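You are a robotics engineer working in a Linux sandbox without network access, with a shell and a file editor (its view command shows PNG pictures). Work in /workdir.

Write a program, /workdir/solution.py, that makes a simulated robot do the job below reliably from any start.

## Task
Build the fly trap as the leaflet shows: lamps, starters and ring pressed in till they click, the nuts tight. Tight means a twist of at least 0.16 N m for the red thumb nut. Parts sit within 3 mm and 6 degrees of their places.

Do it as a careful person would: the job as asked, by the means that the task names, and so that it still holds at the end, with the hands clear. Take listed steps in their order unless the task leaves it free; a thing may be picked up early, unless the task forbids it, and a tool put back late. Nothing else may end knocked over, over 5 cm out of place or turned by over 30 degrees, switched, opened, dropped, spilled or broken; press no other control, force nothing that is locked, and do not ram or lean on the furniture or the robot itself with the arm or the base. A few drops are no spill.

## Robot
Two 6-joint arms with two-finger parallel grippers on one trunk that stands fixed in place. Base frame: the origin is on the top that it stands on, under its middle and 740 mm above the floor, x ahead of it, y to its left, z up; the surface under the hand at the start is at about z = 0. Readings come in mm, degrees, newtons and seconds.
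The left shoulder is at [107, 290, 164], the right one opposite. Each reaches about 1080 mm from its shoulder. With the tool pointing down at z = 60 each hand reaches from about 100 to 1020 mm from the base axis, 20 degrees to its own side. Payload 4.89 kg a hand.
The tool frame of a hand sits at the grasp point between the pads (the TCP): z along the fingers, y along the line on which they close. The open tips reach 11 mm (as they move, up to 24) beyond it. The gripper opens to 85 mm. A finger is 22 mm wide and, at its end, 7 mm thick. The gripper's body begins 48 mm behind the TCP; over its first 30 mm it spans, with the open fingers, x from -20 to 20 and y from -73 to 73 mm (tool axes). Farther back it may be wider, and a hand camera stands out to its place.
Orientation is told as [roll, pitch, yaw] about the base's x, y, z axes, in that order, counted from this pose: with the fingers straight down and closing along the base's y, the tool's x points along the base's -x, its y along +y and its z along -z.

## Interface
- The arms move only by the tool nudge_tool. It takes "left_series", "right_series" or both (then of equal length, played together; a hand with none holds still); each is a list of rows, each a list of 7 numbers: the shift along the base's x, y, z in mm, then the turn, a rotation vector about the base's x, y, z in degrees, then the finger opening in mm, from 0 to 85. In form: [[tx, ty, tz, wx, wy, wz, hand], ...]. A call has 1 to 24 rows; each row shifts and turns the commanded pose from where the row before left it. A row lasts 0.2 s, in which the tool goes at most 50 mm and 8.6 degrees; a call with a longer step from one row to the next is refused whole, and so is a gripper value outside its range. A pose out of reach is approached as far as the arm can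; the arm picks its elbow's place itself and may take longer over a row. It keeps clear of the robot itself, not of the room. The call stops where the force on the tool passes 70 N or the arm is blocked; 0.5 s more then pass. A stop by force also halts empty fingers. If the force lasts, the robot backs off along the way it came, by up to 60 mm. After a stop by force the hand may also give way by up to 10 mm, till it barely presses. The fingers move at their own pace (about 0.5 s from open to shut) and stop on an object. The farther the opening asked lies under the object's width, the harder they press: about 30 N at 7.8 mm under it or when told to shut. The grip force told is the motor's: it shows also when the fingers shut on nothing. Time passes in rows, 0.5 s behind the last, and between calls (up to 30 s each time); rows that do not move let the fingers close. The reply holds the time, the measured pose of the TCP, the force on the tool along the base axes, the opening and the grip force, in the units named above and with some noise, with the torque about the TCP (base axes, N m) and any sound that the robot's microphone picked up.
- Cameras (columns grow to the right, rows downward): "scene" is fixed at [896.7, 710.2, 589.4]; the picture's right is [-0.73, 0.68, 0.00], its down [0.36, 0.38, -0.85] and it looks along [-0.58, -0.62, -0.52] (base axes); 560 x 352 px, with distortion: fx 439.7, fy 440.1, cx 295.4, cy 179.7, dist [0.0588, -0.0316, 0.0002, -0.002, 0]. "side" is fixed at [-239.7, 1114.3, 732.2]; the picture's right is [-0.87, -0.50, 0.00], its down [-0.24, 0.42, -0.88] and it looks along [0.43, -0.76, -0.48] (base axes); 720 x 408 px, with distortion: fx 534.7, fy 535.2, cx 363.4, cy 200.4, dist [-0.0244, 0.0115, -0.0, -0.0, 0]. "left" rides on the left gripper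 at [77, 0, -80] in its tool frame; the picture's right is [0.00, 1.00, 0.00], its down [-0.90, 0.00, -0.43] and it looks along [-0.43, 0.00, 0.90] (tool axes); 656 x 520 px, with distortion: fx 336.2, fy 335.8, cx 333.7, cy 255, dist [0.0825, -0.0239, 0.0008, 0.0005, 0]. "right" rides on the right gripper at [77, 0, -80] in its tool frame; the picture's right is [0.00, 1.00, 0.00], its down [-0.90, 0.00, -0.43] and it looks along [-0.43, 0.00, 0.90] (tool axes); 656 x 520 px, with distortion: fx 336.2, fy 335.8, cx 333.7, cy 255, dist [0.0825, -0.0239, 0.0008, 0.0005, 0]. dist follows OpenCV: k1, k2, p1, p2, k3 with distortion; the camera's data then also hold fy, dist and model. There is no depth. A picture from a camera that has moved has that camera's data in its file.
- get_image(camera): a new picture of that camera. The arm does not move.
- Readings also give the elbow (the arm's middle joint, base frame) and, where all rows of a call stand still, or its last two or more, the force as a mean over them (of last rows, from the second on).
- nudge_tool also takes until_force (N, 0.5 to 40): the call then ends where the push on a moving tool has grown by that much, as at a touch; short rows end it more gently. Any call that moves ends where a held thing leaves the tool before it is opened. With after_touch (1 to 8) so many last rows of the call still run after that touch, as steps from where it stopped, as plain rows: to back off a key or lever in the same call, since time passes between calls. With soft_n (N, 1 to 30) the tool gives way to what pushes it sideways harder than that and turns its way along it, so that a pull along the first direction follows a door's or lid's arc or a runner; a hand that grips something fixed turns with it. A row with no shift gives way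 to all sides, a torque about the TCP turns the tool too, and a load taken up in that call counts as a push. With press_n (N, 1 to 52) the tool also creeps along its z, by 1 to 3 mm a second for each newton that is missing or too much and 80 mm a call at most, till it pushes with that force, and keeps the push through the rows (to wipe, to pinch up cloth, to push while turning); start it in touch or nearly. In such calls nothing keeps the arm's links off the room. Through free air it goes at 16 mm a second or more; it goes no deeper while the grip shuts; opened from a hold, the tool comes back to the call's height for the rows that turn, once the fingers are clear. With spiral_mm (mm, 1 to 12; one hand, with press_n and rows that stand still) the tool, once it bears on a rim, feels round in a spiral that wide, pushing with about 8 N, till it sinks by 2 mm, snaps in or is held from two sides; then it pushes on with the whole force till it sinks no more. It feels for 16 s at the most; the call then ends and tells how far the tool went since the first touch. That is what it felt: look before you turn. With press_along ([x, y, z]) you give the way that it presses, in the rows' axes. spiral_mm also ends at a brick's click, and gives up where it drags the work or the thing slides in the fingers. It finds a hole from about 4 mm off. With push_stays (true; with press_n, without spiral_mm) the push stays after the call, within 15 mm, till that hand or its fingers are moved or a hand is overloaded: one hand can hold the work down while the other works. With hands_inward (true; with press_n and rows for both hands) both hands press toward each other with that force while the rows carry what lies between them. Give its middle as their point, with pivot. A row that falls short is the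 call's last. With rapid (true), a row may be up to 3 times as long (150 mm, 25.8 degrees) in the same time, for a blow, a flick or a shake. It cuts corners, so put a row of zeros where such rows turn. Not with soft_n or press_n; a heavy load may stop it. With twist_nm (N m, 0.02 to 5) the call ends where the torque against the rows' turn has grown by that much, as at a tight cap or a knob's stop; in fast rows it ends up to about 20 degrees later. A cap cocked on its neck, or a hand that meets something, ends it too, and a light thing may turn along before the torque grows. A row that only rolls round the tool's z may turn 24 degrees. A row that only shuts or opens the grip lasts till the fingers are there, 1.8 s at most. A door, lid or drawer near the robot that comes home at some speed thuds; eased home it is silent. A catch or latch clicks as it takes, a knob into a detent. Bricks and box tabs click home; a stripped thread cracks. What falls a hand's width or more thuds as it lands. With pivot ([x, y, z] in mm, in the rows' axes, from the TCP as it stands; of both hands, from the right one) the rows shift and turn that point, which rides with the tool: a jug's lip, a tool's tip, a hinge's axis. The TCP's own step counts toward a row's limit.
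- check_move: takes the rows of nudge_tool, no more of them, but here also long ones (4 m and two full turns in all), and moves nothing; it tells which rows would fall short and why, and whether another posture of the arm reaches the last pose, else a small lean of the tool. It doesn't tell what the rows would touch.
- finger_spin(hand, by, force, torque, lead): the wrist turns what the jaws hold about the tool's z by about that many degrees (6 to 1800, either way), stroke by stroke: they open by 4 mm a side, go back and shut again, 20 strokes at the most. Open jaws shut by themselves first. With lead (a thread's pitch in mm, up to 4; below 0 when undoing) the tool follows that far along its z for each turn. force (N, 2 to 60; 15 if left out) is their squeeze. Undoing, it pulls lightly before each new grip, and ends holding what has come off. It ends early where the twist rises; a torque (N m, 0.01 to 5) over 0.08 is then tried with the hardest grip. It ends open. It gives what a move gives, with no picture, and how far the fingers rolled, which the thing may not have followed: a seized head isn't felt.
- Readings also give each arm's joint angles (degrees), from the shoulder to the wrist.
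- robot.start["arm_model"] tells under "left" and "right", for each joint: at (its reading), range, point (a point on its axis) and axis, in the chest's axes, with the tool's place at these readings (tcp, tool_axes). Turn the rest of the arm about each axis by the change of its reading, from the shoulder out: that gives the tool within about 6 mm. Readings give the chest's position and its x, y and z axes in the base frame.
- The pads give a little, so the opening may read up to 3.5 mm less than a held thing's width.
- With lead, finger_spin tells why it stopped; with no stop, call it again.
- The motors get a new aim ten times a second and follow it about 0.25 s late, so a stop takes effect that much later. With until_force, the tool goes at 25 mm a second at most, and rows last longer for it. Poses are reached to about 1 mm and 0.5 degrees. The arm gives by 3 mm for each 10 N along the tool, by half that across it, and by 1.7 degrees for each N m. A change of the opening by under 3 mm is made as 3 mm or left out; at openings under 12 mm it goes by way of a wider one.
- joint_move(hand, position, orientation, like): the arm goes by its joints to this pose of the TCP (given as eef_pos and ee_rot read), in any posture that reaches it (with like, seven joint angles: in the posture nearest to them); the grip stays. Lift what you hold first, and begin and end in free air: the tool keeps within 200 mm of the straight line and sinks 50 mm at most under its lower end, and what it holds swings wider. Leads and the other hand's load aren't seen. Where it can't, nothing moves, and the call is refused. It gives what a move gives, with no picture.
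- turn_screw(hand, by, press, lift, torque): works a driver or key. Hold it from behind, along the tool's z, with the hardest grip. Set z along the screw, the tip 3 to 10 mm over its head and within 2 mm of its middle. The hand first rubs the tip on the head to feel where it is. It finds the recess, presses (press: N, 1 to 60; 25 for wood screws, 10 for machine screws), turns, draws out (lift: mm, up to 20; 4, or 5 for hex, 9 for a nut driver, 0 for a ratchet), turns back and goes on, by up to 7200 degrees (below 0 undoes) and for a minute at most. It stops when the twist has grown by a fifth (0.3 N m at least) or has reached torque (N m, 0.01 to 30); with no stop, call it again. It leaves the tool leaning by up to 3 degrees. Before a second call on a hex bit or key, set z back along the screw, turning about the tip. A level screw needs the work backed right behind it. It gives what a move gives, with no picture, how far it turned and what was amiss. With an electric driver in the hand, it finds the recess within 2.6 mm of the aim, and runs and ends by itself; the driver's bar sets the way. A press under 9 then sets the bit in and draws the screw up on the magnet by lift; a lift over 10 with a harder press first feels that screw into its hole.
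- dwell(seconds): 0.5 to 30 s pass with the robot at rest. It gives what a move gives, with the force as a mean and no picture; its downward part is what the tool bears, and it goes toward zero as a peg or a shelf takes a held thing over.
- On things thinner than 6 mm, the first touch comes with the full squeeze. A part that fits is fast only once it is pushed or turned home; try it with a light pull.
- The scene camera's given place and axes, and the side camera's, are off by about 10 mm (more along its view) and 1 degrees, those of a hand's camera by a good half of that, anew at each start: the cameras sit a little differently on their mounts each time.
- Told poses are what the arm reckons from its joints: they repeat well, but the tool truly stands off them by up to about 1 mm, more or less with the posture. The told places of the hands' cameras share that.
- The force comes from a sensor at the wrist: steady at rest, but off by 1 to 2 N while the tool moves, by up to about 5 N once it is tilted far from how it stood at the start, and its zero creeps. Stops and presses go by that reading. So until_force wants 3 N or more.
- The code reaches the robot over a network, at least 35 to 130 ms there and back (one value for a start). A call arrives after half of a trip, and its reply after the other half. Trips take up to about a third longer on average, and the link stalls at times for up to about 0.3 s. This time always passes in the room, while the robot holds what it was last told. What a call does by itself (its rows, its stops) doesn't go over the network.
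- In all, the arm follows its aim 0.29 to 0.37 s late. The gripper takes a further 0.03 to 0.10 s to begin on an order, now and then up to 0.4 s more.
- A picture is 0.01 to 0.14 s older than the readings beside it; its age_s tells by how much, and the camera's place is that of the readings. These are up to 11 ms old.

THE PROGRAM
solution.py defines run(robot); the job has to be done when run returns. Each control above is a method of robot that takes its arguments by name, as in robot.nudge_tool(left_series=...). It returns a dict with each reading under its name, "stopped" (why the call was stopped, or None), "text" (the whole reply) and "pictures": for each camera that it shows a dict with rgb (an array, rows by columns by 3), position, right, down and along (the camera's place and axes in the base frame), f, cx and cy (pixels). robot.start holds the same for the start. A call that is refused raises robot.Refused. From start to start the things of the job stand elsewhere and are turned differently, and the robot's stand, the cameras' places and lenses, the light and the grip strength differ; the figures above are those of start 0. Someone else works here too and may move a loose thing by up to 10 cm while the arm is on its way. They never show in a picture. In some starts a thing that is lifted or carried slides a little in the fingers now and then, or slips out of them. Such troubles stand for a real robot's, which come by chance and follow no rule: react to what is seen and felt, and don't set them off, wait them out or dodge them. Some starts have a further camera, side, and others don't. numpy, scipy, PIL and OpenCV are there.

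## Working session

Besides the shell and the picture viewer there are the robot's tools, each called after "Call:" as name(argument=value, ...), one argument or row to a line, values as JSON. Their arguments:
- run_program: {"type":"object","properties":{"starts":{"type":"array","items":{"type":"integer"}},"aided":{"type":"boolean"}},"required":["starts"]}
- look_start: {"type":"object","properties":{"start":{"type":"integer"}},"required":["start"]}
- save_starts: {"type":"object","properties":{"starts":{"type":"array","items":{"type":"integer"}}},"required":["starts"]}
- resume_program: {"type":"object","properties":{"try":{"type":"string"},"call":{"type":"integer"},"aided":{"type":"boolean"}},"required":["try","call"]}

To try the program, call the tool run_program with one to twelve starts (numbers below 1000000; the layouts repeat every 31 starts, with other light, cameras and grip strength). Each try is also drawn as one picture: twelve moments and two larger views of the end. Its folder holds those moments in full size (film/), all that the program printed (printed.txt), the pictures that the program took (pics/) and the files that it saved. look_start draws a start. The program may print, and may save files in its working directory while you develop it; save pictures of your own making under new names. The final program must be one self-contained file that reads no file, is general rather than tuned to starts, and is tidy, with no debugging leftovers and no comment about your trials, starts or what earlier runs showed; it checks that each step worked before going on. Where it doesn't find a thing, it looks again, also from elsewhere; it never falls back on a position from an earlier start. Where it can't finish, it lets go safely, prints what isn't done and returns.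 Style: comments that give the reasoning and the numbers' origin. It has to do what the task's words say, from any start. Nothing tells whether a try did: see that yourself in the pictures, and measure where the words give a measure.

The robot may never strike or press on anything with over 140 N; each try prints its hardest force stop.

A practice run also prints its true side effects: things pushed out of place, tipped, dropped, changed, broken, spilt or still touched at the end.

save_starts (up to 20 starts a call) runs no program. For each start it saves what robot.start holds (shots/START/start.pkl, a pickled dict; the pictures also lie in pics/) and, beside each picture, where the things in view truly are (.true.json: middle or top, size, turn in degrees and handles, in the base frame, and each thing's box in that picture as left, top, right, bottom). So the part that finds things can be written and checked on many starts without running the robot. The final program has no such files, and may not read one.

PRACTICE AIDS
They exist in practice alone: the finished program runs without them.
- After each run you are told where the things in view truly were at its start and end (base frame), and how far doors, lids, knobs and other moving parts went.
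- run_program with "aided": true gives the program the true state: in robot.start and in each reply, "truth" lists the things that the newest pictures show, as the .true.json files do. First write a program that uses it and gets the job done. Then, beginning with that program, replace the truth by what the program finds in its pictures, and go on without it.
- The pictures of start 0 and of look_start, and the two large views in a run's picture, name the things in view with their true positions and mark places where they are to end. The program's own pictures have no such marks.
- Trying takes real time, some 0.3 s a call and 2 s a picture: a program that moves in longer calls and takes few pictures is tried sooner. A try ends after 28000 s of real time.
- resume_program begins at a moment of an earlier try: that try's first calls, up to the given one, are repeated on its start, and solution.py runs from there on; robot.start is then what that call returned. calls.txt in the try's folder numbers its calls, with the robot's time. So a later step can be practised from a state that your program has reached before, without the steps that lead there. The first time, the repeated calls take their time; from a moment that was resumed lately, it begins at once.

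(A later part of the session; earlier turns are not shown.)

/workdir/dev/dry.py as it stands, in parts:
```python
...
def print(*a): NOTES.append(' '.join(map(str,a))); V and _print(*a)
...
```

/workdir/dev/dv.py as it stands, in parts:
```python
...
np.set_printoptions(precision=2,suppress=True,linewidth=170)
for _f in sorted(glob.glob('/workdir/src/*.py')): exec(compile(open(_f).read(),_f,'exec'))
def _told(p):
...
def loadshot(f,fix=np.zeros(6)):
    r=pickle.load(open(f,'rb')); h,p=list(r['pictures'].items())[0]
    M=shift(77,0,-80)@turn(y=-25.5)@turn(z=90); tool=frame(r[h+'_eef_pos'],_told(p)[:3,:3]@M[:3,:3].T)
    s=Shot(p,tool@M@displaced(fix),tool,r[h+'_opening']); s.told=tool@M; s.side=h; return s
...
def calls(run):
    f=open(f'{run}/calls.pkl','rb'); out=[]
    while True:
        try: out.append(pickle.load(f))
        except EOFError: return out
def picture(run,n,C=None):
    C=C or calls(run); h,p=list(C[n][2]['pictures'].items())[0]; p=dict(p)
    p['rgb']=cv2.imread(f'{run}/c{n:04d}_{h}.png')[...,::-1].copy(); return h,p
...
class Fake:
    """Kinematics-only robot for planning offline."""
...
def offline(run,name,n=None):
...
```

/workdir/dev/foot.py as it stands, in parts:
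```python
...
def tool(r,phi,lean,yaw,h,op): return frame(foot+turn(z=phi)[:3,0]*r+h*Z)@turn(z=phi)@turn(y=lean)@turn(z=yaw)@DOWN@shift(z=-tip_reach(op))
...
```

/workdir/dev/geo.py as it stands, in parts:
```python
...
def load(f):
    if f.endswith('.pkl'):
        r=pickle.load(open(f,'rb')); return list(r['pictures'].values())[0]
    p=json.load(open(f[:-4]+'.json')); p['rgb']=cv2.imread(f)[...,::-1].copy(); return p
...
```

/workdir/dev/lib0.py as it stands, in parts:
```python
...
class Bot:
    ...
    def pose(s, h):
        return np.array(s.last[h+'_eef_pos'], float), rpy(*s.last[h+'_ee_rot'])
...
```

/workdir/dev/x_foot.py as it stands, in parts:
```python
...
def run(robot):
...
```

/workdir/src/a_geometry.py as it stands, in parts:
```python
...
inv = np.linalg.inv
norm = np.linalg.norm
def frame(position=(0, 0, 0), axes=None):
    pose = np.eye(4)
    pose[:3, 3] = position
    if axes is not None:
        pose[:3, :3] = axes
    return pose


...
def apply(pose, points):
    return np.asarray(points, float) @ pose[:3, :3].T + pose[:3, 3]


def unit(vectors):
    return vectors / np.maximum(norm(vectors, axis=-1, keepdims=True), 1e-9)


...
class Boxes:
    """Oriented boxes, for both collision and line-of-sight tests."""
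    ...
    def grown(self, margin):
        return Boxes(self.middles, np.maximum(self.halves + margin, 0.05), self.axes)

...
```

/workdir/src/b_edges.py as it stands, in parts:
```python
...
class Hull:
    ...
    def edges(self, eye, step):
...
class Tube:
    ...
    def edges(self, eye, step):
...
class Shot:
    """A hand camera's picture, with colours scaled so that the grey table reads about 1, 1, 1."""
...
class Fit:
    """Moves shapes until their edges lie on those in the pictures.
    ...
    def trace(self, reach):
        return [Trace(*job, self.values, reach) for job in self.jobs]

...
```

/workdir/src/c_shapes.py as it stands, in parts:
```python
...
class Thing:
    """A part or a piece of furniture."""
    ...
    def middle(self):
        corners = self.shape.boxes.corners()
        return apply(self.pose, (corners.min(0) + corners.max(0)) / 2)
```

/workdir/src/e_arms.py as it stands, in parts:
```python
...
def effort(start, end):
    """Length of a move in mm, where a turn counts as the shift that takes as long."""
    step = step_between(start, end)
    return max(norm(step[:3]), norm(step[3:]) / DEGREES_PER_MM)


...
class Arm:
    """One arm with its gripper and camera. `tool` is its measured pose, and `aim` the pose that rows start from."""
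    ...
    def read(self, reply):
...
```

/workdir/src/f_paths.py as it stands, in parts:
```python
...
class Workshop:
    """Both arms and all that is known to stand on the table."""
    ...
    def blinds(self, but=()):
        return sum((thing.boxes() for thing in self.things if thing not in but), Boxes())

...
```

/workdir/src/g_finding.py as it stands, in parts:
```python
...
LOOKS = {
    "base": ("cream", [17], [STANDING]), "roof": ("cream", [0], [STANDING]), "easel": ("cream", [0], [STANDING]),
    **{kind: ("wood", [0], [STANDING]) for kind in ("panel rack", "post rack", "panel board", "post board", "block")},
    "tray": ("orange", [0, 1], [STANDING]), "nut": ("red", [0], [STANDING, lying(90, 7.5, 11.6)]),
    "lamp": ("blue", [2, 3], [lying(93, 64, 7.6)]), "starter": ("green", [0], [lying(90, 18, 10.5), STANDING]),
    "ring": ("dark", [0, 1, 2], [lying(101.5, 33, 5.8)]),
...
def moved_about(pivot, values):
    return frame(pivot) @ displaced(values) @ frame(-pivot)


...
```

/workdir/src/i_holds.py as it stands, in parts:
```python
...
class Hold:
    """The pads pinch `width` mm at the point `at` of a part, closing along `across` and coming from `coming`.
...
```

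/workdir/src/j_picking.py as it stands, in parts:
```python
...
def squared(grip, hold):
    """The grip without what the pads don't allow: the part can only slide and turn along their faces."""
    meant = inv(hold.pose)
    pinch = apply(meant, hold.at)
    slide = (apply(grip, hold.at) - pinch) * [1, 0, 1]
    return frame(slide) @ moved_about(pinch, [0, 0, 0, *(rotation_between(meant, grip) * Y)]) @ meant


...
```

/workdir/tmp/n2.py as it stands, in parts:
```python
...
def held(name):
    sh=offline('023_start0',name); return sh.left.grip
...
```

```bash
cd /workdir && cat dev/foot.py dev/why.py dev/top.py dev/x_foot.py; grep -l "dragged" runs/026*/log.txt; for s in 2 4; do echo "== $s"; grep -v "fit_\|STATE\|stop on\|heard" runs/026_start$s/log.txt | sed -n '/SEAT 19/,$p' | cut -c1-200; done
```

```text
exec(open('dev/dv.py').read())
import re
D=pickle.load(open('runs/027_start0/foot.pkl','rb')); foot=np.array([60.,420,0]); rs=np.arange(250,60,-9.0)
def tool(r,phi,lean,yaw,h,op): return frame(foot+turn(z=phi)[:3,0]*r+h*Z)@turn(z=phi)@turn(y=lean)@turn(z=yaw)@DOWN@shift(z=-tip_reach(op))
R=[]
for name,pan,phi,lean,yaw,h,op,t,oj in D:
    m=re.search(r'\(row (\d+): ([^;]*); short by ([\d.]+) mm',t)
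    if not m: R.append((name,pan,phi,lean,yaw,h,op,60,'ok',oj)); continue
    k=int(m[1])-2; R.append((name,pan,phi,lean,yaw,h,op,rs[k]+min(9,float(m[3])) if k>0 else 999,m[2][-9:],oj))
if __name__=='__main__':
  for name,pan in (('right',-100),('right',15),('left',None)):
    for phi in (-45,0):
        print(name,pan,'phi',phi)
        for lean in (0,25,38,50):
            line=''
            for yaw in (0,90,180):
                for r in R:
                    if r[:5]==(name,pan,phi,lean,yaw):
                        sg=1 if name=='left' else -1; sp=Space(MAST,Posture(-sg,r[9]),empty_hand(85))
                        mine=next((x for x in np.arange(250,60,-3.) if sp.gap(Posture.reaching(sg,tool(x,*r[2:7])),empty_hand(r[6]),6)<1),60)
                        line+=f' {r[7]:.0f}{r[8][-4]}/{mine:.0f}'
                line+=' |'
            print('  lean',lean,line)
# explains a failed travel
def why(shop,arm,tool,then=()):
    P=[Posture.reaching(arm.sign,p) for p in (tool,*then)]; body=arm.travelling_body()
    _print('WHY',arm.name,'from',arm.posture.joints.round(),arm.tool[:3,3].round(),'to',P[0].joints.round(),tool[:3,3].round(),'other',arm.other.posture.joints.round())
    sp=shop.space(arm); sg=shop.space(arm,other_gives_way=True)
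    _print('  start gap',round(sp.gap(arm.posture,body)),'goal gap',round(sp.gap(P[0],body)),'alone',round(sg.gap(P[0],body)),'raised start',[round(sg.gap(raised(arm.posture,z),body)) for z in (240,310,390)],'raised goal',[round(sg.gap(raised(P[0],z),body)) for z in (240,310,390)])
    _print('  parkings',[(p.joints[:2].round().tolist(),int(bool(shop.way(arm,P[0],p))),int(bool(shop.way(arm.other,p,arm.posture)))) for p in itertools.islice(shop.parkings(arm,P,body),6)])
_travel=Workshop.travel
def _t2(self,arm,tool,then=()):
    try: return _travel(self,arm,tool,then)
    except NoWay:
        if 'view' not in [f.name for f in traceback.extract_stack()[-3:]]:
            if all(Posture.reaching(arm.sign,p) for p in (tool,*then)): why(self,arm,tool,then)
            else: _print('WHY unreachable')
        raise
Workshop.travel=_t2
"""top view of states: python dev/top.py run:state ... -> tmp/top.png"""
exec(open('/workdir/dev/dv.py').read())
def top(shop,k=0.5,label=''):
    im=np.full((int(950*k),int(1400*k),3),255,np.uint8)
    def px(p): return np.rint(np.c_[(700-p[:,1])*k,(800-p[:,0])*k]).astype(np.int32)
    for t in shop.things:
        for b in range(len(t.boxes())): cv2.polylines(im,[cv2.convexHull(px(t.boxes()[[b]].corners()))],True,{'tray':(0,120,255),'lamp':(255,0,0),'starter':(0,160,0),'nut':(0,0,255)}.get(t.kind,(60,60,60)),1)
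    cv2.polylines(im,[cv2.convexHull(px(MAST[[0]].corners()))],True,(0,0,0),2)
    for s in (1,-1): cv2.circle(im,tuple(px(np.array([[60,420.*s]]))[0].tolist()),int(66*k),(0,0,0),2)
    cv2.line(im,*[tuple(p) for p in px(np.array([[-50,shop.wall],[750,shop.wall]])).tolist()],(0,0,0),1)
    cv2.putText(im,label,(5,15),0,0.5,(0,0,0)); return im
if __name__=='__main__':
    sheet([top(offline(*a.split(':')),label=a) for a in sys.argv[1:]],'/workdir/tmp/top.png',1420)
import re
def run(robot):
    global REC
    REC=Rec(robot); shop=Workshop(REC); out=[]
    for a in shop.arms: a.glide(shift(z=max(5.0,420-a.tool[2,3]))@a.tool,FAST)
    shop.unseen=Boxes()
    foot=np.array([60.,420,0])
    for arm,pans in ((shop.right,(-100,15)),(shop.left,(None,))):
      for pan in pans:
        if pan is None:
            shop.go(shop.right,Posture(-1,[-10,-20,95,75,90,0])); shop.go(shop.left,Posture.reaching(1,shift(400,400,350)@DOWN))
        else:
            log(shop.go(shop.left,Posture(1,[pan,-20,52,32,90,0])), shop.go(shop.right,Posture.reaching(-1,shift(420,60,350)@DOWN)))
        for phi,lean,yaw,h,op in itertools.product((-45,0),(0,25,38,50),(0,90,180),(5,40),(13,50)):
            if pan==15 and (op==13 or h==40): continue
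            if lean==0 and yaw==180 and 0: continue
            def tool(r): return frame(foot+turn(z=phi)[:3,0]*r+h*Z)@turn(z=phi)@turn(y=lean)@turn(z=yaw)@DOWN@shift(z=-tip_reach(op))
            rs=np.arange(250,60,-9.0)
            poses=[arm.aim,shift(z=150)@tool(280)]+[tool(r) for r in rs]
            rows=[[float(v) for v in (*step_between(a,b),op)] for a,b in zip(poses,poses[1:])]
            try: t=REC.check_move(**{f'{arm.name}_series':rows})['text']
            except Exception as e: t='ERR '+str(e)
            out.append((arm.name,pan,phi,lean,yaw,h,op,t,arm.other.posture.joints))
    _pk.dump(out,open('foot.pkl','wb'))
runs/026_start11/log.txt
runs/026_start2/log.txt
runs/026_start8/log.txt
== 2
[776 1161s c69] SEAT 19 ring build_in real 1936
[789 1190s c72]   dragged ring [199.98 549.09   7.39]
[796 1200s c72]   found ring [192.23 493.87   7.39] [-0.98 -0.   -0.2 ]
[796 1200s c72] build_in:2222 / take:2192
[796 1200s c72] PRINT ring: the ring had to be moved first
[805 1214s c73] build_in:2222 / take:2191 / move_aside:2100 / wrapper:2415 / pick:1606 / grasp:1577
[805 1214s c73] PRINT ring: the fingers did not close on the ring
[809 1216s c74] build_in:2222 / take:2191 / move_aside:2100 / wrapper:2415 / pick:1600
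[809 1216s c74] PRINT ring: the ring is not where it was
[813 1221s c74]   found ring [182.44 476.51   7.4 ] [-0.98 -0.   -0.2 ]
[822 1234s c75] build_in:2222 / take:2191 / move_aside:2100 / wrapper:2415 / pick:1606 / grasp:1577
[822 1234s c75] PRINT ring: the fingers did not close on the ring
[826 1241s c76] build_in:2222 / take:2191 / move_aside:2100 / wrapper:2415 / pick:1600
[826 1241s c76] PRINT ring: the ring is not where it was
[851 1268s c76]   found ring [170.48 461.55   7.39] [-0.98 -0.   -0.2 ]
[860 1282s c77] build_in:2222 / take:2191 / move_aside:2100 / wrapper:2415 / pick:1606 / grasp:1577
[860 1282s c77] PRINT ring: the fingers did not close on the ring
[864 1290s c78] build_in:2222 / take:2191 / move_aside:2100 / wrapper:2415 / pick:1600
[864 1290s c78] PRINT ring: the ring is not where it was
[875 1306s c79]   found ring [156.54 452.14   7.4 ] [-0.98  0.   -0.2 ]
[889 1330s c80]   > left nudge_tool ['stopped in row 1 (left hand): the force on the tool passed its limit a']
[890 1332s c80] build_in:2222 / take:2191 / move_aside:2100 / wrapper:2415 / pick:1607 / glide:804 / follow:797 / nudge:787
[890 1332s c80] PRINT ring: the ring slipped out of the fingers
[890 1332s c80] PRINT Stopped: the ring did not go in within 8 tries. Not done: ring.
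[894 1339s c80] END real 2167
== 4
[795 1169s c72] SEAT 19 ring build_in real 2097
[804 1186s c73] build_in:2222 / take:2191 / move_aside:2100 / wrapper:2415 / pick:1606 / grasp:1577
[804 1186s c73] PRINT ring: the fingers did not close on the ring
[808 1188s c74] build_in:2222 / take:2191 / move_aside:2100 / wrapper:2415 / pick:1600
[808 1188s c74] PRINT ring: the ring is not where it was
[812 1192s c74]   found ring [199.85 448.16   7.3 ] [-0.98 -0.   -0.2 ]
[821 1206s c75] build_in:2222 / take:2191 / move_aside:2100 / wrapper:2415 / pick:1606 / grasp:1577
[821 1206s c75] PRINT ring: the fingers did not close on the ring
[825 1213s c76] build_in:2222 / take:2191 / move_aside:2100 / wrapper:2415 / pick:1600
[825 1213s c76] PRINT ring: the ring is not where it was
[837 1233s c77]   found ring [188.49 447.11   7.4 ] [-0.98 -0.   -0.2 ]
[850 1261s c78] build_in:2222 / take:2191 / move_aside:2100 / wrapper:2415 / pick:1606 / grasp:1577
[850 1261s c78] PRINT ring: the fingers did not close on the ring
[863 1280s c79] build_in:2222 / take:2191 / move_aside:2100 / wrapper:2415 / pick:1606 / grasp:1577
[863 1280s c79] PRINT ring: the fingers did not close on the ring
[867 1282s c80] build_in:2222 / take:2191 / move_aside:2100 / wrapper:2415 / pick:1600
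[867 1282s c80] PRINT ring: the ring is not where it was
[882 1302s c81]   found ring [172.72 438.94   7.39] [-0.98 -0.   -0.2 ]
[895 1329s c82] build_in:2222 / take:2191 / move_aside:2100 / wrapper:2415 / pick:1606 / grasp:1577
[895 1329s c82] PRINT ring: the fingers did not close on the ring
[895 1329s c82] PRINT Stopped: the ring did not go in within 8 tries. Not done: ring.
[899 1334s c82] END real 2316
```

```bash
cd /workdir && cat > /tmp/near.py <<'E'
exec(open('/workdir/dev/dv.py').read())
for r in sorted(glob.glob('/workdir/runs/026*'))+['/workdir/runs/025_start0']:
    r=r.split('/')[-1]
    try: shop=offline(r,'before0')
    except Exception as e: print(r,e); continue
    out=[]
    for t in shop.things:
        m=t.middle(); d=min(np.hypot(m[0]-60,m[1]-420),np.hypot(m[0]-60,m[1]+420))
        dm=np.hypot(m[0],m[1])
        if (d<190 or dm<170 or m[1]-shop.wall<90) and t.kind in LOOKS: out.append(f"{t.kind}({m[0]:.0f},{m[1]:.0f}) foot{d:.0f} wall{m[1]-shop.wall:.0f}")
    print(r,round(shop.wall),out)
E
python /tmp/near.py; ls shots | head -30
```

```text
026_start1 -690 ['starter(126,305) foot133 wall995', 'nut(207,-334) foot171 wall356']
026_start10 -678 ['tray(100,-129) foot294 wall549']
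026_start11 -694 ['starter(156,370) foot108 wall1064', 'nut(178,-408) foot119 wall286', 'nut(190,-530) foot170 wall164']
026_start13 -632 ['tray(50,-292) foot129 wall340', 'nut(163,-332) foot135 wall300', 'block(205,345) foot163 wall977']
026_start2 -548 ['ring(200,489) foot156 wall1037']
026_start3 -686 ['tray(124,-251) foot180 wall435', 'lamp(145,-57) foot373 wall629', 'lamp(137,261) foot177 wall947', 'nut(221,-386) foot164 wall300']
026_start4 -580 ['nut(95,-120) foot302 wall460', 'ring(209,451) foot153 wall1031']
026_start5 -790 ['lamp(100,-90) foot333 wall700']
026_start6 -678 ['starter(155,271) foot177 wall949', 'nut(192,-384) foot137 wall294', 'nut(200,-486) foot155 wall192']
026_start7 -692 ['lamp(98,245) foot179 wall937', 'starter(146,333) foot123 wall1025', 'nut(133,-326) foot120 wall366']
026_start8 -596 ['nut(158,-308) foot149 wall288']
026_start9 -738 ['tray(239,-355) foot190 wall383']
025_start0 [Errno 2] No such file or directory: '/workdir/runs/025_start0/state_before0.pkl'
0
1
10
11
12
13
14
15
2
3
4
5
6
7
8
9
```

```bash
cd /workdir && ls runs/026_start2/state_* | head -30 | tr '\n' ' '; python dev/top.py 026_start2:before19 026_start4:before19 026_start8:before19 026_start11:before3; grep -n "dragged" -B6 -A8 runs/026_start11/log.txt | grep -v "fit_\|STATE" | cut -c1-170;  grep -v "fit_\|STATE\|stop on\|heard" runs/026_start8/log.txt | sed -n '/SEAT 19/,$p' | cut -c1-200; python dev/foot.py
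```

```text
runs/026_start2/state_before0.pkl runs/026_start2/state_before1.pkl runs/026_start2/state_before10.pkl runs/026_start2/state_before11.pkl runs/026_start2/state_before12.pkl runs/026_start2/state_before13.pkl runs/026_start2/state_before14.pkl runs/026_start2/state_before15.pkl runs/026_start2/state_before16.pkl runs/026_start2/state_before17.pkl runs/026_start2/state_before18.pkl runs/026_start2/state_before19.pkl runs/026_start2/state_before2.pkl runs/026_start2/state_before3.pkl runs/026_start2/state_before4.pkl runs/026_start2/state_before5.pkl runs/026_start2/state_before6.pkl runs/026_start2/state_before7.pkl runs/026_start2/state_before8.pkl runs/026_start2/state_before9.pkl runs/026_start2/state_trouble611.pkl runs/026_start2/state_trouble796.pkl runs/026_start2/state_trouble805.pkl runs/026_start2/state_trouble809.pkl runs/026_start2/state_trouble822.pkl runs/026_start2/state_trouble826.pkl runs/026_start2/state_trouble860.pkl runs/026_start2/state_trouble864.pkl runs/026_start2/state_trouble890.pkl 142-[279 432s c25]   seat out -0.1
143-[279 432s c25] SEAT 4 starter build_in real 655
146:[311 481s c30]   dragged starter [208.22 400.83  10.39]
148-[326 502s c31]   found starter [158.24 372.7   10.5 ] [-1.  0. -0.]
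149-[326 502s c31] build_in:2222 / take:2192
151-[326 502s c31] PRINT starter: the starter had to be moved first
153:[349 544s c36]   dragged starter [210.07 402.85  10.43]
155-[364 564s c37]   found starter [158.5  372.77  10.5 ] [-1.  0. -0.]
156-[364 564s c37] build_in:2222 / take:2192
158-[364 564s c37] PRINT starter: the starter had to be moved first
160:[391 606s c42]   dragged starter [210.09 402.91  10.42]
162-[406 626s c43]   found starter [158.75 373.8   10.5 ] [-1.  0. -0.]
163-[406 626s c43] build_in:2222 / take:2192
165-[406 626s c43] PRINT starter: the starter had to be moved first
167:[433 669s c49]   dragged starter [210.79 404.26  10.42]
169-[448 689s c50]   found starter [159.52 375.08  10.49] [-1.  0.  0.]
170-[448 689s c50] build_in:2222 / take:2192
172-[448 689s c50] PRINT starter: the starter had to be moved first
175-[464 712s c51]   > right nudge_tool ['right hand out of reach, approached as far as the arm can: row 4 (row ']
[825 1210s c68] SEAT 19 ring build_in real 1983
[833 1223s c68]   picked left 9.7 cost 1.0 F [0.1 0.5 0. ]
[848 1244s c68]   handed to right 6.8
[854 1256s c69]   hover right watched True [  -0.35    0.49  198.61    0.07   -0.17 -179.83]
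[893 1320s c71] build_in:2225 / put_in:1983 / slide_home:1905
[893 1320s c71] PRINT ring: the ring does not go in
[898 1324s c71]   hover right watched True [   0.02   -0.32  198.28    0.05    0.01 -179.86]
[937 1390s c73] build_in:2225 / put_in:1983 / slide_home:1905
[937 1390s c73] PRINT ring: the ring does not go in
[943 1395s c73]   hover right watched True [  -0.91   -0.16  196.35   -0.16   -0.28 -179.74]
[982 1461s c75] build_in:2225 / put_in:1983 / slide_home:1905
[982 1461s c75] PRINT ring: the ring does not go in
[988 1466s c75]   hover right watched True [  -0.36   -1.84  195.14   -0.83   -0.86 -179.94]
[997 1473s c76] build_in:2225 / put_in:1982 / line_up:1777 / measure_grip:1675
[997 1473s c76] PRINT ring: the ring does not sit in the hand as it should
[1002 1477s c76]   hover right watched True [  -0.27    0.01  197.36   -0.51   -0.05 -179.88]
[1041 1542s c78] build_in:2225 / put_in:1983 / slide_home:1905
[1041 1542s c78] PRINT ring: the ring does not go in
[1047 1547s c78]   hover right watched True [  -0.54   -0.21  197.43    0.09    0.25 -179.82]
[1056 1554s c80] build_in:2225 / put_in:1982 / line_up:1777 / measure_grip:1679
[1056 1554s c80] PRINT ring: the ring has turned in the fingers
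[1063 1572s c80]   hover right watched True [ -0.16  -0.41 198.11  -0.25   0.19 179.88]
[1067 1574s c81] build_in:2225 / put_in:1982 / line_up:1777 / measure_grip:1675
[1067 1574s c81] PRINT ring: the ring does not sit in the hand as it should
[1071 1577s c81]   hover right watched True [ -0.04   0.47 198.11  -0.     0.18 179.91]
[1110 1642s c83] build_in:2225 / put_in:1983 / slide_home:1905
[1110 1642s c83] PRINT ring: the ring does not go in
[1110 1642s c83] PRINT Stopped: the ring did not go in within 8 tries. Not done: ring.
[1112 1645s c107] PRINT the right hand could not be cleared: there is no spot to set the ring down
[1112 1645s c107] END real 3698
right -100 phi -45
  lean 0  181 /220 178 /220 999 /220 999 /220 | 178b/205 178b/202 999 /220 999 /220 | 163 /205 160 /202 999 /220 999 /220 |
  lean 25  127 /163 127 /163 129 /166 130 /169 | 145b/127 148b/127 142b/145 142b/145 | 91b/115 88b/115 113 /127 113 /127 |
  lean 38  91 /133 94 /136 97 /133 100 /136 | 133b/103 138b/103 105 /124 133b/124 | 82b/88 82b/88 88b/100 93b/103 |
  lean 50  73b/103 73b/106 87b/103 88b/106 | 124b/85 129b/97 86 /103 87 /103 | 73b/79 73b/76 87b/79 88b/79 |
right -100 phi 0
  lean 0  999 /250 999 /250 999 /250 999 /250 | 999 /250 999 /250 999 /250 999 /250 | 999 /250 999 /250 999 /250 999 /250 |
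  lean 25  999d/250 999d/250 999d/250 999d/250 | 999d/250 999d/250 999d/250 999d/250 | 999d/250 999d/250 999d/250 999d/250 |
  lean 38  999d/250 999d/250 999d/250 999d/250 | 999d/250 999d/250 999d/250 999d/250 | 999d/250 999d/250 999d/250 999d/250 |
  lean 50  999d/250 999d/250 999d/250 999d/250 | 999d/250 999d/250 999d/250 999d/250 | 999d/250 999d/250 999d/250 999d/250 |
right 15 phi -45
  lean 0  181 /211 | 178b/172 | 141 /166 |
  lean 25  124 /157 | 148b/121 | 88b/106 |
  lean 38  91 /127 | 138b/103 | 82b/79 |
  lean 50  73b/100 | 129b/97 | 73b/76 |
right 15 phi 0
  lean 0  178 /187 | 178b/148 | 136 /142 |
  lean 25  999d/250 | 999d/250 | 999d/250 |
  lean 38  999d/250 | 999d/250 | 999d/250 |
  lean 50  999d/250 | 999d/250 | 999d/250 |
left None phi -45
  lean 0  248b/250 250b/250 211b/238 214b/241 | 248b/250 250b/250 211b/238 214b/241 | 249b/250 250b/250 211b/238 214b/241 |
  lean 25  124b/142 124b/145 124b/145 127b/148 | 145b/142 147b/145 142b/127 142b/127 | 121b/142 124b/145 124b/115 124b/115 |
  lean 38  999 /109 999 /112 999 /109 999 /112 | 999 /91 999 /103 999 /100 999 /103 | 999 /91 999 /94 999 /82 999 /85 |
  lean 50  999 /79 999 /82 999 /79 999 /79 | 999 /85 999 /97 999 /85 999 /97 | 999 /79 999 /76 999 /79 999 /76 |
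left None phi 0
  lean 0  248b/250 250b/250 210b/238 214b/241 | 248b/250 250b/250 210b/238 214b/241 | 999d/250 999d/250 999d/238 999d/241 |
  lean 25  124b/142 124b/145 124b/145 127b/148 | 142b/142 145b/145 141b/127 142b/127 | 999d/142 999d/145 999d/115 999d/115 |
  lean 38  88b/109 88b/112 94b/109 96b/112 | 133b/91 136b/103 105b/100 106b/103 | 999d/91 999d/94 999d/82 999d/85 |
  lean 50  70b/79 70b/82 85b/79 87b/79 | 124b/85 124b/97 86b/85 87b/97 | 999d/79 999d/76 999d/79 999d/76 |
```

View /workdir/tmp/top.png

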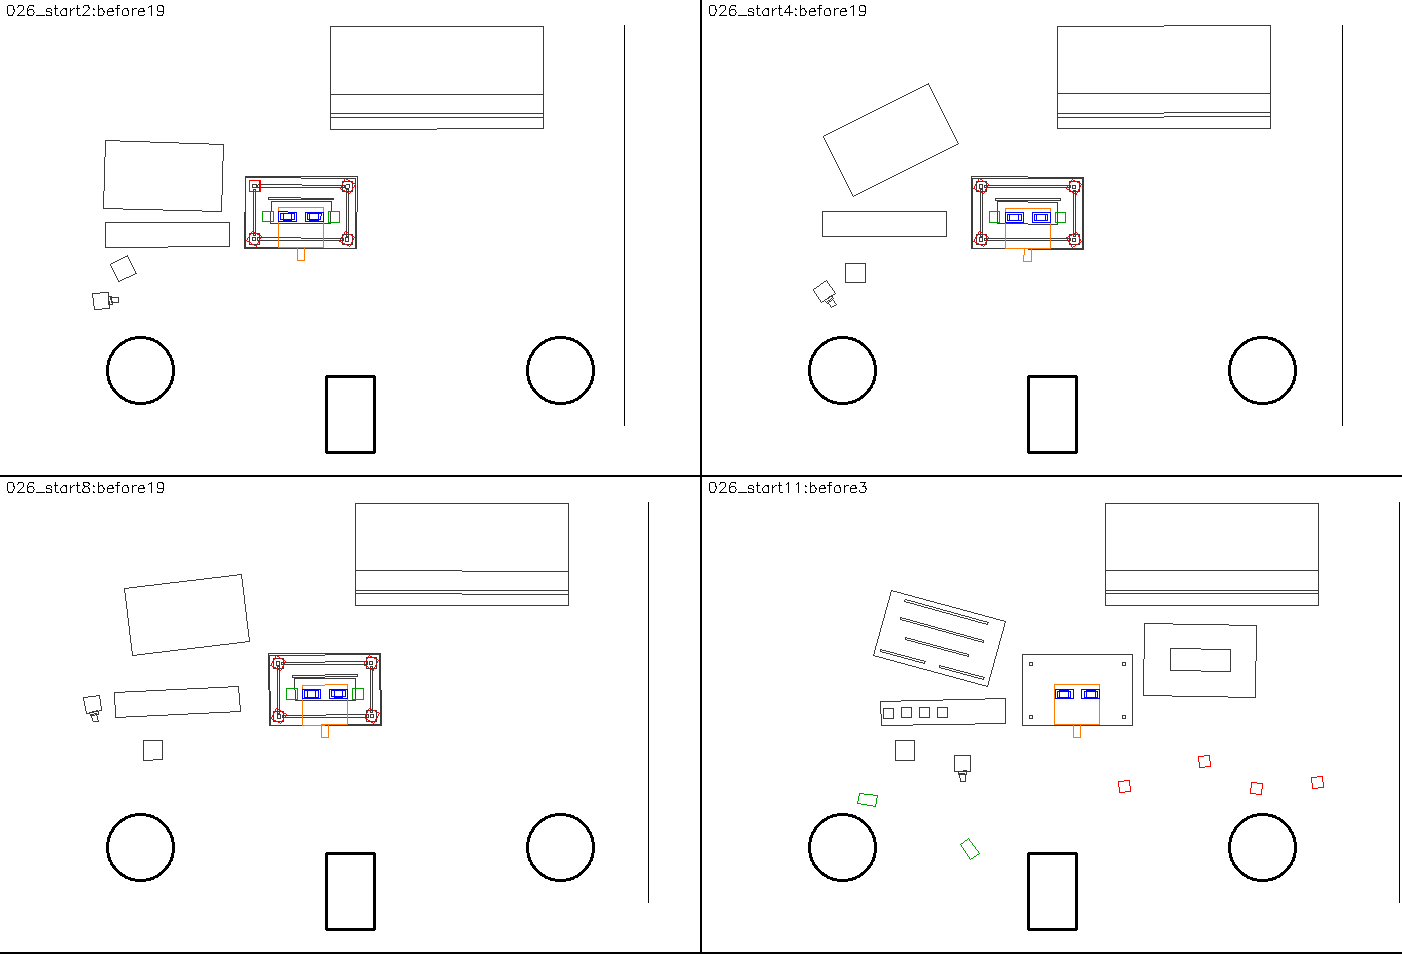

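```bash
cd /workdir && cp -r src src_026 && cat dev/tr.py && cat > dev/replay.py <<'E'
"""Replays a recorded run with the code that made it and dumps test cases: python dev/replay.py SRC RUN..."""
import sys,glob
_src=open('/workdir/dev/dv.py').read().replace("'/workdir/src/*.py'",repr(f'/workdir/{sys.argv[1]}/*.py'))
exec(_src)
class Replay:
    class Refused(Exception): pass
    def __init__(s,run):
        s.run='/workdir/runs/'+run; s.C=calls(s.run); s.n=0; s.start=s.C[0][2]
    def __getattr__(s,name):
        def call(**kw):
            s.n+=1; nm,k,r=s.C[s.n]
            assert nm==name,(s.n,nm,name)
            r=dict(r)
            if r.get('pictures'):
                r['pictures']={c:dict(p,rgb=cv2.imread(f'{s.run}/c{s.n:04d}_{c}.png')[...,::-1].copy()) for c,p in r['pictures'].items()}
            return r
        return call
_look=Arm.look
def _l(self):
    s=_look(self); s.n=self.robot.n; return s
Arm.look=_l
def ref(s): return dict(n=s.n,eye=s.eye.copy(),robot=(s.robot.middles,s.robot.halves,s.robot.axes),tool=s.tool,opening=s.opening,truth=R.C[s.n][2].get('truth'))
def world(shop): return [dict(kind=t.kind,pose=t.pose.copy(),support=shop.things.index(t.support) if t.support in shop.things else None) for t in shop.things]
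_mg=measure_grip
def measure_grip(shop,arm,shots):
    c=dict(what='grip',caller=sys._getframe(1).f_code.co_name,things=world(shop),k=shop.things.index(arm.held),grip=arm.grip.copy(),hold=dict(arm.hold.__dict__),tool=arm.tool.copy(),arm=arm.name,opening=arm.opening,shots=[ref(s) for s in shots]); OUT.append(c)
    try: _mg(shop,arm,shots)
    finally: c['after']=arm.grip.copy()
_la=look_again
def look_again(shop,thing,shot,*a):
    c=dict(what='look',caller=sys._getframe(1).f_code.co_name,things=world(shop),k=shop.things.index(thing),shots=[ref(shot)]); OUT.append(c)
    c['ok']=_la(shop,thing,shot,*a); c['after']=thing.pose.copy(); return c['ok']
def tighten(shop,arm): return True
_las=look_at_seat
def look_at_seat(shop,arm,thing,seat,*a): return _las(shop,arm,thing,seat,*a)-7*(seat.kind=='nut')
os.makedirs('/workdir/cases',exist_ok=True)
for r in sys.argv[2:]:
    R=Replay(r); OUT=[]
    try: run(R)
    except Exception as e: print('ERR',repr(e)[:200])
    print(r,R.n,len(R.C),len(OUT),flush=True)
    pickle.dump(OUT,open(f'/workdir/cases/{r}.pkl','wb'))
E
export OMP_NUM_THREADS=1 OPENBLAS_NUM_THREADS=1
(python dev/replay.py src_026 026_start{7,3,4,11,1,2} > tmp/rp1.txt 2>&1 &) ; (python dev/replay.py src_026 026_start{8,5,6,9,10,13} > tmp/rp2.txt 2>&1 &) ; sleep 200; cat tmp/rp1.txt tmp/rp2.txt
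```

```text
"""tr.py RUN NAME n1 n2.. : the true pose of the things called NAME that are highest, at those calls"""
import sys,pickle
f=open(f'/workdir/runs/{sys.argv[1]}/calls.pkl','rb'); C=[]
while True:
    try: C.append(pickle.load(f))
    except EOFError: break
import numpy as np
for n in map(int,sys.argv[3:]):
    r=C[n][2]; T=[t for t in r.get('truth',[]) if sys.argv[2] in t['name'] and 'centre' in t]
    hands=[np.array(r[h+'_eef_pos']) for h in ('left','right') if r.get(h+'_opening',99)<50]
    if T and hands:
        t,h=min(((t,h) for t in T for h in hands),key=lambda p:np.linalg.norm(p[0]['centre']-p[1]))
        print(n,C[n][0][:6],'centre',t['centre'],'yaw',t['yaw'],'tilt',t['tilt'],'minus tcp',(t['centre']-h).round(1))
lamp: the lamp is not where it was
starter: the starter had to be moved first
post: the post does not sit in the hand as it should
post: the post does not sit in the hand as it should
post: the post does not go in
The fly trap is built.
026_start7 938 939 74
tray: the fingers did not close on the tray
tray: the tray had to be moved first
wide grille: the wide grille has turned in the fingers
narrow grille: the narrow grille has turned in the fingers
narrow grille: the narrow grille has turned in the fingers
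narrow grille: the narrow grille has turned in the fingers
narrow grille: the narrow grille has turned in the fingers
ring: the ring does not sit in the hand as it should
ring: the ring does not sit in the hand as it should
ring: the ring does not sit in the hand as it should
ring: the ring does not sit in the hand as it should
The fly trap is built.
026_start3 1036 1037 89
wide grille: the wide grille slipped out of the fingers
narrow grille: the narrow grille has turned in the fingers
ring: the fingers did not close on the ring
ring: the ring is not where it was
ring: the fingers did not close on the ring
ring: the ring is not where it was
ring: the fingers did not close on the ring
ring: the fingers did not close on the ring
ring: the ring is not where it was
ring: the fingers did not close on the ring
Stopped: the ring did not go in within 8 tries. Not done: ring.
026_start4 899 900 80
tray: the tray slipped out of the fingers
lamp: the lamp had to be moved first
post: the post slipped out of the fingers
ring: the ring does not go in
ring: the ring does not go in
ring: the ring does not go in
ring: the ring does not sit in the hand as it should
ring: the ring does not go in
ring: the ring has turned in the fingers
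ring: the ring does not sit in the hand as it should
ring: the ring does not go in
Stopped: the ring did not go in within 8 tries. Not done: ring.
the right hand could not be cleared: there is no spot to set the ring down
026_start8 1112 1113 86
ring: the ring had to be moved first
ring: the ring does not sit in the hand as it should
The fly trap is built.
026_start5 870 871 71
The fly trap is built.
026_start6 839 840 67
```

```bash
cd /workdir && sleep 120; tail -n 30 tmp/rp1.txt | tail -n +30; grep "^026" tmp/rp*.txt; python - <<'E'
import pickle,numpy as np
C=pickle.load(open('/workdir/cases/026_start7.pkl','rb'))
c=[c for c in C if c['what']=='grip' and c['things'][c['k']]['kind']=='post'][0]
for t in c['shots'][0]['truth']: print({k:v for k,v in t.items() if 'box' not in k})
E
```

```text
026_start11 1213 1214 94
tmp/rp1.txt:026_start7 938 939 74
tmp/rp1.txt:026_start3 1036 1037 89
tmp/rp1.txt:026_start4 899 900 80
tmp/rp1.txt:026_start11 1213 1214 94
tmp/rp2.txt:026_start8 1112 1113 86
tmp/rp2.txt:026_start5 870 871 71
tmp/rp2.txt:026_start6 839 840 67
tmp/rp2.txt:026_start9 883 884 73
tmp/rp2.txt:026_start10 960 961 79
{'name': 'wide grille', 'centre': [598.0, 188.0, 59.0], 'size': [172.0, 4.0, 106.0], 'yaw': -86.0, 'tilt': 0, 'foot_top_z': [6.0, 112.0]}
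{'name': 'narrow grille', 'centre': [521.0, 244.0, 59.0], 'size': [92.0, 4.0, 106.0], 'yaw': -86.0, 'tilt': 0, 'foot_top_z': [6.0, 112.0]}
{'name': 'wide grille', 'centre': [634.0, 191.0, 59.0], 'size': [172.0, 4.0, 106.0], 'yaw': -86.0, 'tilt': 0, 'foot_top_z': [6.0, 112.0]}
{'name': 'narrow grille', 'centre': [530.0, 122.0, 59.0], 'size': [92.0, 4.0, 106.0], 'yaw': -86.0, 'tilt': 0, 'foot_top_z': [6.0, 112.0]}
{'name': 'yellow trap card', 'centre': [403.0, -51.0, 86.0], 'size': [130.0, 3.0, 105.0], 'yaw': -90.0, 'tilt': 0, 'foot_top_z': [33.0, 138.0]}
{'name': 'grooved post', 'centre': [410.0, 312.0, 72.0], 'size': [20.0, 20.0, 112.0], 'yaw': -96.0, 'tilt': 0, 'foot_top_z': [16.0, 128.0]}
{'name': 'grooved post', 'centre': [406.0, 277.0, 72.0], 'size': [20.0, 20.0, 112.0], 'yaw': -96.0, 'tilt': 0, 'foot_top_z': [16.0, 128.0]}
{'name': 'grooved post', 'centre': [402.0, 241.0, 72.0], 'size': [20.0, 20.0, 112.0], 'yaw': -96.0, 'tilt': 0, 'foot_top_z': [16.0, 128.0]}
{'name': 'grooved post', 'centre': [427.0, 43.0, 228.0], 'size': [20.0, 20.0, 112.0], 'yaw': -180.0, 'tilt': 0, 'foot_top_z': [171.0, 284.0]}
{'name': 'fly trap roof', 'centre': [465.0, -325.0, 12.0], 'size': [224.0, 144.0, 23.0], 'yaw': -90.0, 'tilt': 0, 'foot_top_z': [0.0, 23.0]}
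{'name': 'orange catch tray', 'centre': [333.0, -49.0, 16.0], 'size': [90.0, 106.0, 20.0], 'yaw': -90.0, 'tilt': 0, 'foot_top_z': [6.0, 26.0]}
{'name': 'blue lamp', 'centre': [367.0, -23.0, 86.0], 'size': [36.0, 19.0, 102.0], 'yaw': -90.0, 'tilt': 0, 'foot_top_z': [35.0, 137.0]}
{'name': 'lamp starter', 'centre': [367.0, 16.0, 55.0], 'size': [21.0, 21.0, 36.0], 'yaw': 158.0, 'tilt': 0, 'foot_top_z': [37.0, 73.0]}
{'name': 'blue lamp', 'centre': [367.0, -77.0, 86.0], 'size': [36.0, 19.0, 102.0], 'yaw': 90.0, 'tilt': 0, 'foot_top_z': [35.0, 137.0]}
{'name': 'lamp starter', 'centre': [367.0, -116.0, 55.0], 'size': [21.0, 21.0, 36.0], 'yaw': -14.0, 'tilt': 0, 'foot_top_z': [37.0, 73.0]}
{'name': 'red thumb nut', 'centre': [322.0, -412.0, 8.0], 'size': [24.0, 24.0, 15.0], 'yaw': 70.0, 'tilt': 0, 'foot_top_z': [0.0, 15.0]}
```

```bash
cd /workdir && cat > dev/cases.py <<'E'
exec(open('/workdir/dev/dv.py').read())
import types
NAMES={'post':'post','card':'card','wide grille':'wide grille','narrow grille':'narrow grille','roof':'roof','tray':'tray','lamp':'blue lamp','starter':'starter','nut':'nut'}
_C={}
def cases(what,kinds=None,runs=None):
    for f in sorted(glob.glob('/workdir/cases/*.pkl')):
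        run=os.path.basename(f)[:-4]
        if runs and run not in runs: continue
        for c in pickle.load(open(f,'rb')):
            c['kind']=c['things'][c['k']]['kind']; c['run']=run; c['n']=c['shots'][0]['n']
            if c['what']==what and (not kinds or c['kind'] in kinds): yield c
def setup(c):
    run='/workdir/runs/'+c['run']
    if run not in _C: _C.clear(); _C[run]=calls(run)
    C=_C[run]; shots=[]
    for r in c['shots']:
        s=Shot(picture(run,r['n'],C)[1],r['eye'],r['tool'],r['opening']); s.robot=Boxes(*r['robot']); s.n=r['n']; shots.append(s)
    shop=Workshop(Fake(C[0][2])); shop.unseen=Boxes(); shop.things=[Thing(d['kind'],d['pose']) for d in c['things']]; shop.base=shop.things[0]
    for t,d in zip(shop.things,c['things']): t.support=None if d['support'] is None else shop.things[d['support']]
    thing=shop.things[c['k']]; arm=None
    if c['what']=='grip':
        arm=getattr(shop,c['arm']); arm.held,arm.grip,arm.tool,arm.opening=thing,c['grip'],c['tool'],c['opening']; arm.hold=Hold.__new__(Hold); arm.hold.__dict__.update(c['hold'])
    return shop,thing,arm,shots
def error(c,pose):
    m=Thing(c['kind'],pose).middle()
    T=[t for s in c['shots'] for t in s['truth'] or [] if NAMES.get(c['kind'],'??') in t['name'] and 'centre' in t]
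    if not T: return None,None
    t=min(T,key=lambda t:norm(t['centre']-m)); e=m-t['centre']
    return (e,t) if norm(e)<45 else (None,None)
E
cat > /tmp/e1.py <<'E'
exec(open('/workdir/dev/cases.py').read())
from collections import defaultdict
E=defaultdict(list)
for c in cases('grip'):
    e,t=error(c,c['tool']@c['after']); e0,_=error(c,c['tool']@c['grip'])
    if e is None: continue
    E[c['kind'],c['caller']].append(e)
    if norm(e)>3.5 or (e0 is not None and norm(e0)>7): print(c['run'],c['n'],c['kind'],c['caller'],len(c['shots']),'before',e0 if e0 is None else e0.round(),'after',e.round(),'tilt',t['tilt'])
for k,v in E.items(): print(k,len(v),np.median(v,0),np.median(abs(v-np.median(v,0)),0)*1.5)
print('LOOK')
E=defaultdict(list)
for c in cases('look'):
    e,t=error(c,c['after']); e0,_=error(c,c['things'][c['k']]['pose'])
    if e is None: continue
    E[c['kind']].append(e)
    if norm(e)>3.5 or not c['ok']: print(c['run'],c['n'],c['kind'],c['caller'],c['ok'],'before',e0 if e0 is None else e0.round(),'after',e.round())
for k,v in E.items(): print(k,len(v),np.median(v,0),np.median(abs(v-np.median(v,0)),0)*1.5)
E
sleep 60; grep "^026" tmp/rp*.txt | wc -l; python /tmp/e1.py
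```

```text
12
026_start10 681 narrow grille line_up 2 before [ 8. -1.  0.] after [ 0. -1.  1.] tilt 0
026_start11 830 narrow grille line_up 2 before [17.  0.  3.] after [20.  0.  1.] tilt 2
026_start11 835 narrow grille line_up 2 before [26.  1. -3.] after [23.  0. -3.] tilt 7
026_start11 845 narrow grille line_up 2 before [23. -0. -1.] after [21. -0. -0.] tilt 0
026_start11 850 narrow grille line_up 2 before [25.  0. -3.] after [19.  0. -2.] tilt 6
026_start11 855 narrow grille line_up 2 before [28. -0. -8.] after [0. 0. 1.] tilt 14
026_start13 593 wide grille line_up 2 before [ 0. -1.  7.] after [ 0. -2.  0.] tilt 1
026_start13 598 wide grille line_up 2 before [-0. -2.  1.] after [-0. -3.  1.] tilt 0
026_start3 537 wide grille line_up 2 before [-0. -8.  0.] after [ -0. -11.  -0.] tilt 0
026_start3 542 wide grille line_up 2 before [  0. -15.  -2.] after [-0.  0.  0.] tilt 7
026_start3 615 narrow grille line_up 2 before [20. -1.  1.] after [20. -0.  0.] tilt 0
026_start3 620 narrow grille line_up 2 before [24.  1. -3.] after [22.  1. -4.] tilt 7
026_start3 630 narrow grille line_up 2 before [22.  0. -2.] after [20.  0. -0.] tilt 1
026_start3 635 narrow grille line_up 2 before [25.  1. -3.] after [22.  1. -3.] tilt 7
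026_start3 645 narrow grille line_up 2 before [22.  0. -2.] after [21. -0. -0.] tilt 1
026_start3 650 narrow grille line_up 2 before [25.  0. -3.] after [20.  0. -2.] tilt 6
026_start3 655 narrow grille line_up 2 before [28.  1. -7.] after [20.  1. -4.] tilt 13
026_start3 664 narrow grille line_up 2 before [20.  1.  1.] after [18.  1.  3.] tilt 0
026_start3 669 narrow grille line_up 2 before [24.  1. -1.] after [2. 1. 1.] tilt 7
026_start4 572 narrow grille line_up 2 before [16.  0.  0.] after [-0.  0. -0.] tilt 0
026_start7 387 post line_up 2 before [ 0. -0. 19.] after [ 0. -0. 19.] tilt 0
026_start7 395 post line_up 2 before [-1. -0. 19.] after [-1. -0. 19.] tilt 0
026_start7 403 post line_up 2 before [ 0. -0. 19.] after [ 1. -0. 14.] tilt 0
026_start7 408 post line_up 2 before [ 1.  0. 15.] after [ 1.  0. 17.] tilt 0
026_start7 449 post line_up 2 before [ 0. -1. 16.] after [-3. -0.  1.] tilt 2
('tray', 'line_up') 25 [-0.19 -0.02  0.43] [0.4  0.23 0.41]
('lamp', 'hand_over') 24 [-0.27  0.21  0.75] [0.48 1.05 0.59]
('lamp', 'line_up') 48 [-0.12 -0.02  0.66] [0.36 0.43 0.48]
('starter', 'hand_over') 24 [-0.19 -0.19  0.18] [0.38 0.54 0.4 ]
('starter', 'line_up') 48 [-0.13 -0.04  0.41] [0.24 0.41 0.43]
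('card', 'line_up') 24 [-0.08 -0.07  0.19] [0.31 0.38 0.47]
('post', 'line_up') 99 [-0.09 -0.1   0.37] [0.47 0.5  0.45]
('wide grille', 'line_up') 50 [-0.01 -0.12  0.22] [0.41 0.54 0.54]
('narrow grille', 'line_up') 64 [ 0.24  0.18 -0.01] [0.58 0.33 0.9 ]
('roof', 'line_up') 24 [-0.01  0.24  0.62] [0.31 0.61 0.32]
('nut', 'line_up') 24 [ 0.19 -0.12 -0.22] [0.42 0.35 0.59]
LOOK
026_start1 619 narrow grille pick True before [1. 1. 0.] after [0. 6. 0.]
026_start10 671 narrow grille pick True before [-0.  0.  0.] after [-0.  8.  0.]
026_start11 785 narrow grille pick True before [-1.  0.  0.] after [-1. -4.  0.]
026_start11 820 narrow grille pick True before [-0. -0.  0.] after [ 5. 17.  0.]
026_start13 651 narrow grille pick True before [0. 0. 0.] after [0. 4. 0.]
026_start3 525 wide grille pick True before [0. 0. 0.] after [ 0. -8.  0.]
026_start3 603 narrow grille pick True before [-0. -0.  0.] after [ -1. -20.   0.]
026_start4 560 narrow grille pick True before [-1. -1.  0.] after [  7. -15.   0.]
026_start7 661 narrow grille pick True before [0. 0. 0.] after [ 1. -6.  0.]
tray 20 [-0.02  0.07  0.34] [0.4  0.47 0.35]
lamp 30 [-0.07 -0.07  0.38] [0.57 0.67 0.06]
starter 72 [-0.08  0.03 -0.54] [0.48 0.52 0.06]
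card 12 [-0.19  0.29 -0.3 ] [0.42 0.35 0.08]
post 50 [-0.   -0.04  0.13] [0.38 0.38 0.12]
wide grille 26 [0.13 0.06 0.24] [0.39 0.82 0.09]
narrow grille 24 [-0.05  0.06  0.19] [0.71 1.54 0.07]
roof 14 [-0.09 -0.07 -0.3 ] [0.28 0.52 0.18]
nut 13 [-0.14  0.2  -0.49] [0.39 0.3  0.01]
```

```bash
cd /workdir && cat > /tmp/e2.py <<'E'
exec(open('/workdir/dev/cases.py').read())
import time
_ref=Fit.refine
def merit(fit):
    out=[]
    for t in fit.trace(2.0):
        at,w=t.edges(2/1.5); out.append(w*(abs(at)<1.0))
    a=np.concatenate(out); return a.mean() if len(a) else 0
def fh(arm,shots,blinds,reach,angle,drop,turned,dx=0):
    grip=squared(arm.grip,arm.hold)
    down=unit(-arm.tool[2,:3]*[1,0,1])
    pinch=apply(grip,arm.hold.at)
    grip=moved_about(pinch,(0,0,0,0,turned,0))@frame(down*drop+X*dx)@grip
    jobs=[(shot,arm.held.shape,lambda v,seen=inv(shot.eye)@arm.tool: seen@moved_about(pinch,v)@grip,(shot.robot.grown(1.0)+blinds).at(inv(shot.eye))) for shot in shots]
    fit=Fit(jobs,(reach/2,0.2,reach/2,0.05,angle/3,0.15),{0:(reach,reach/8),2:(reach,reach/8),4:(angle,angle/6)})
    fit.grip=moved_about(pinch,fit.values)@grip
    return fit
R=[]
runs=sys.argv[2:]
t0=time.time()
for c in cases('grip',None,runs):
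    shop,thing,arm,shots=setup(c); blinds=shop.blinds([thing]); H=[]
    for reach,angle,drop,turned in [(4,4,0,0)]+[(6,7,d,t) for d in (0,9,18,27) for t in (0,-12,12,-24,24) if abs(t)<20 or d<10]:
        f=fh(arm,shots,blinds,reach,angle,drop,turned); e,_=error(c,c['tool']@f.grip)
        H.append((drop,turned,f.share,merit(f),f.count,e,effort(c['grip']@frame(arm.hold.at),f.grip@frame(arm.hold.at)),f.shares))
    R.append((c['run'],c['n'],c['kind'],c['caller'],H))
pickle.dump(R,open(sys.argv[1],'wb')); print(len(R),time.time()-t0)
E
export OMP_NUM_THREADS=1 OPENBLAS_NUM_THREADS=1
python /tmp/e2.py tmp/h1.pkl 026_start{7,3,4,11,1,2} & python /tmp/e2.py tmp/h2.pkl 026_start{8,5,6,9,10,13}; wait
```

```text
292 272.44902896881104
296 287.948992729187
```

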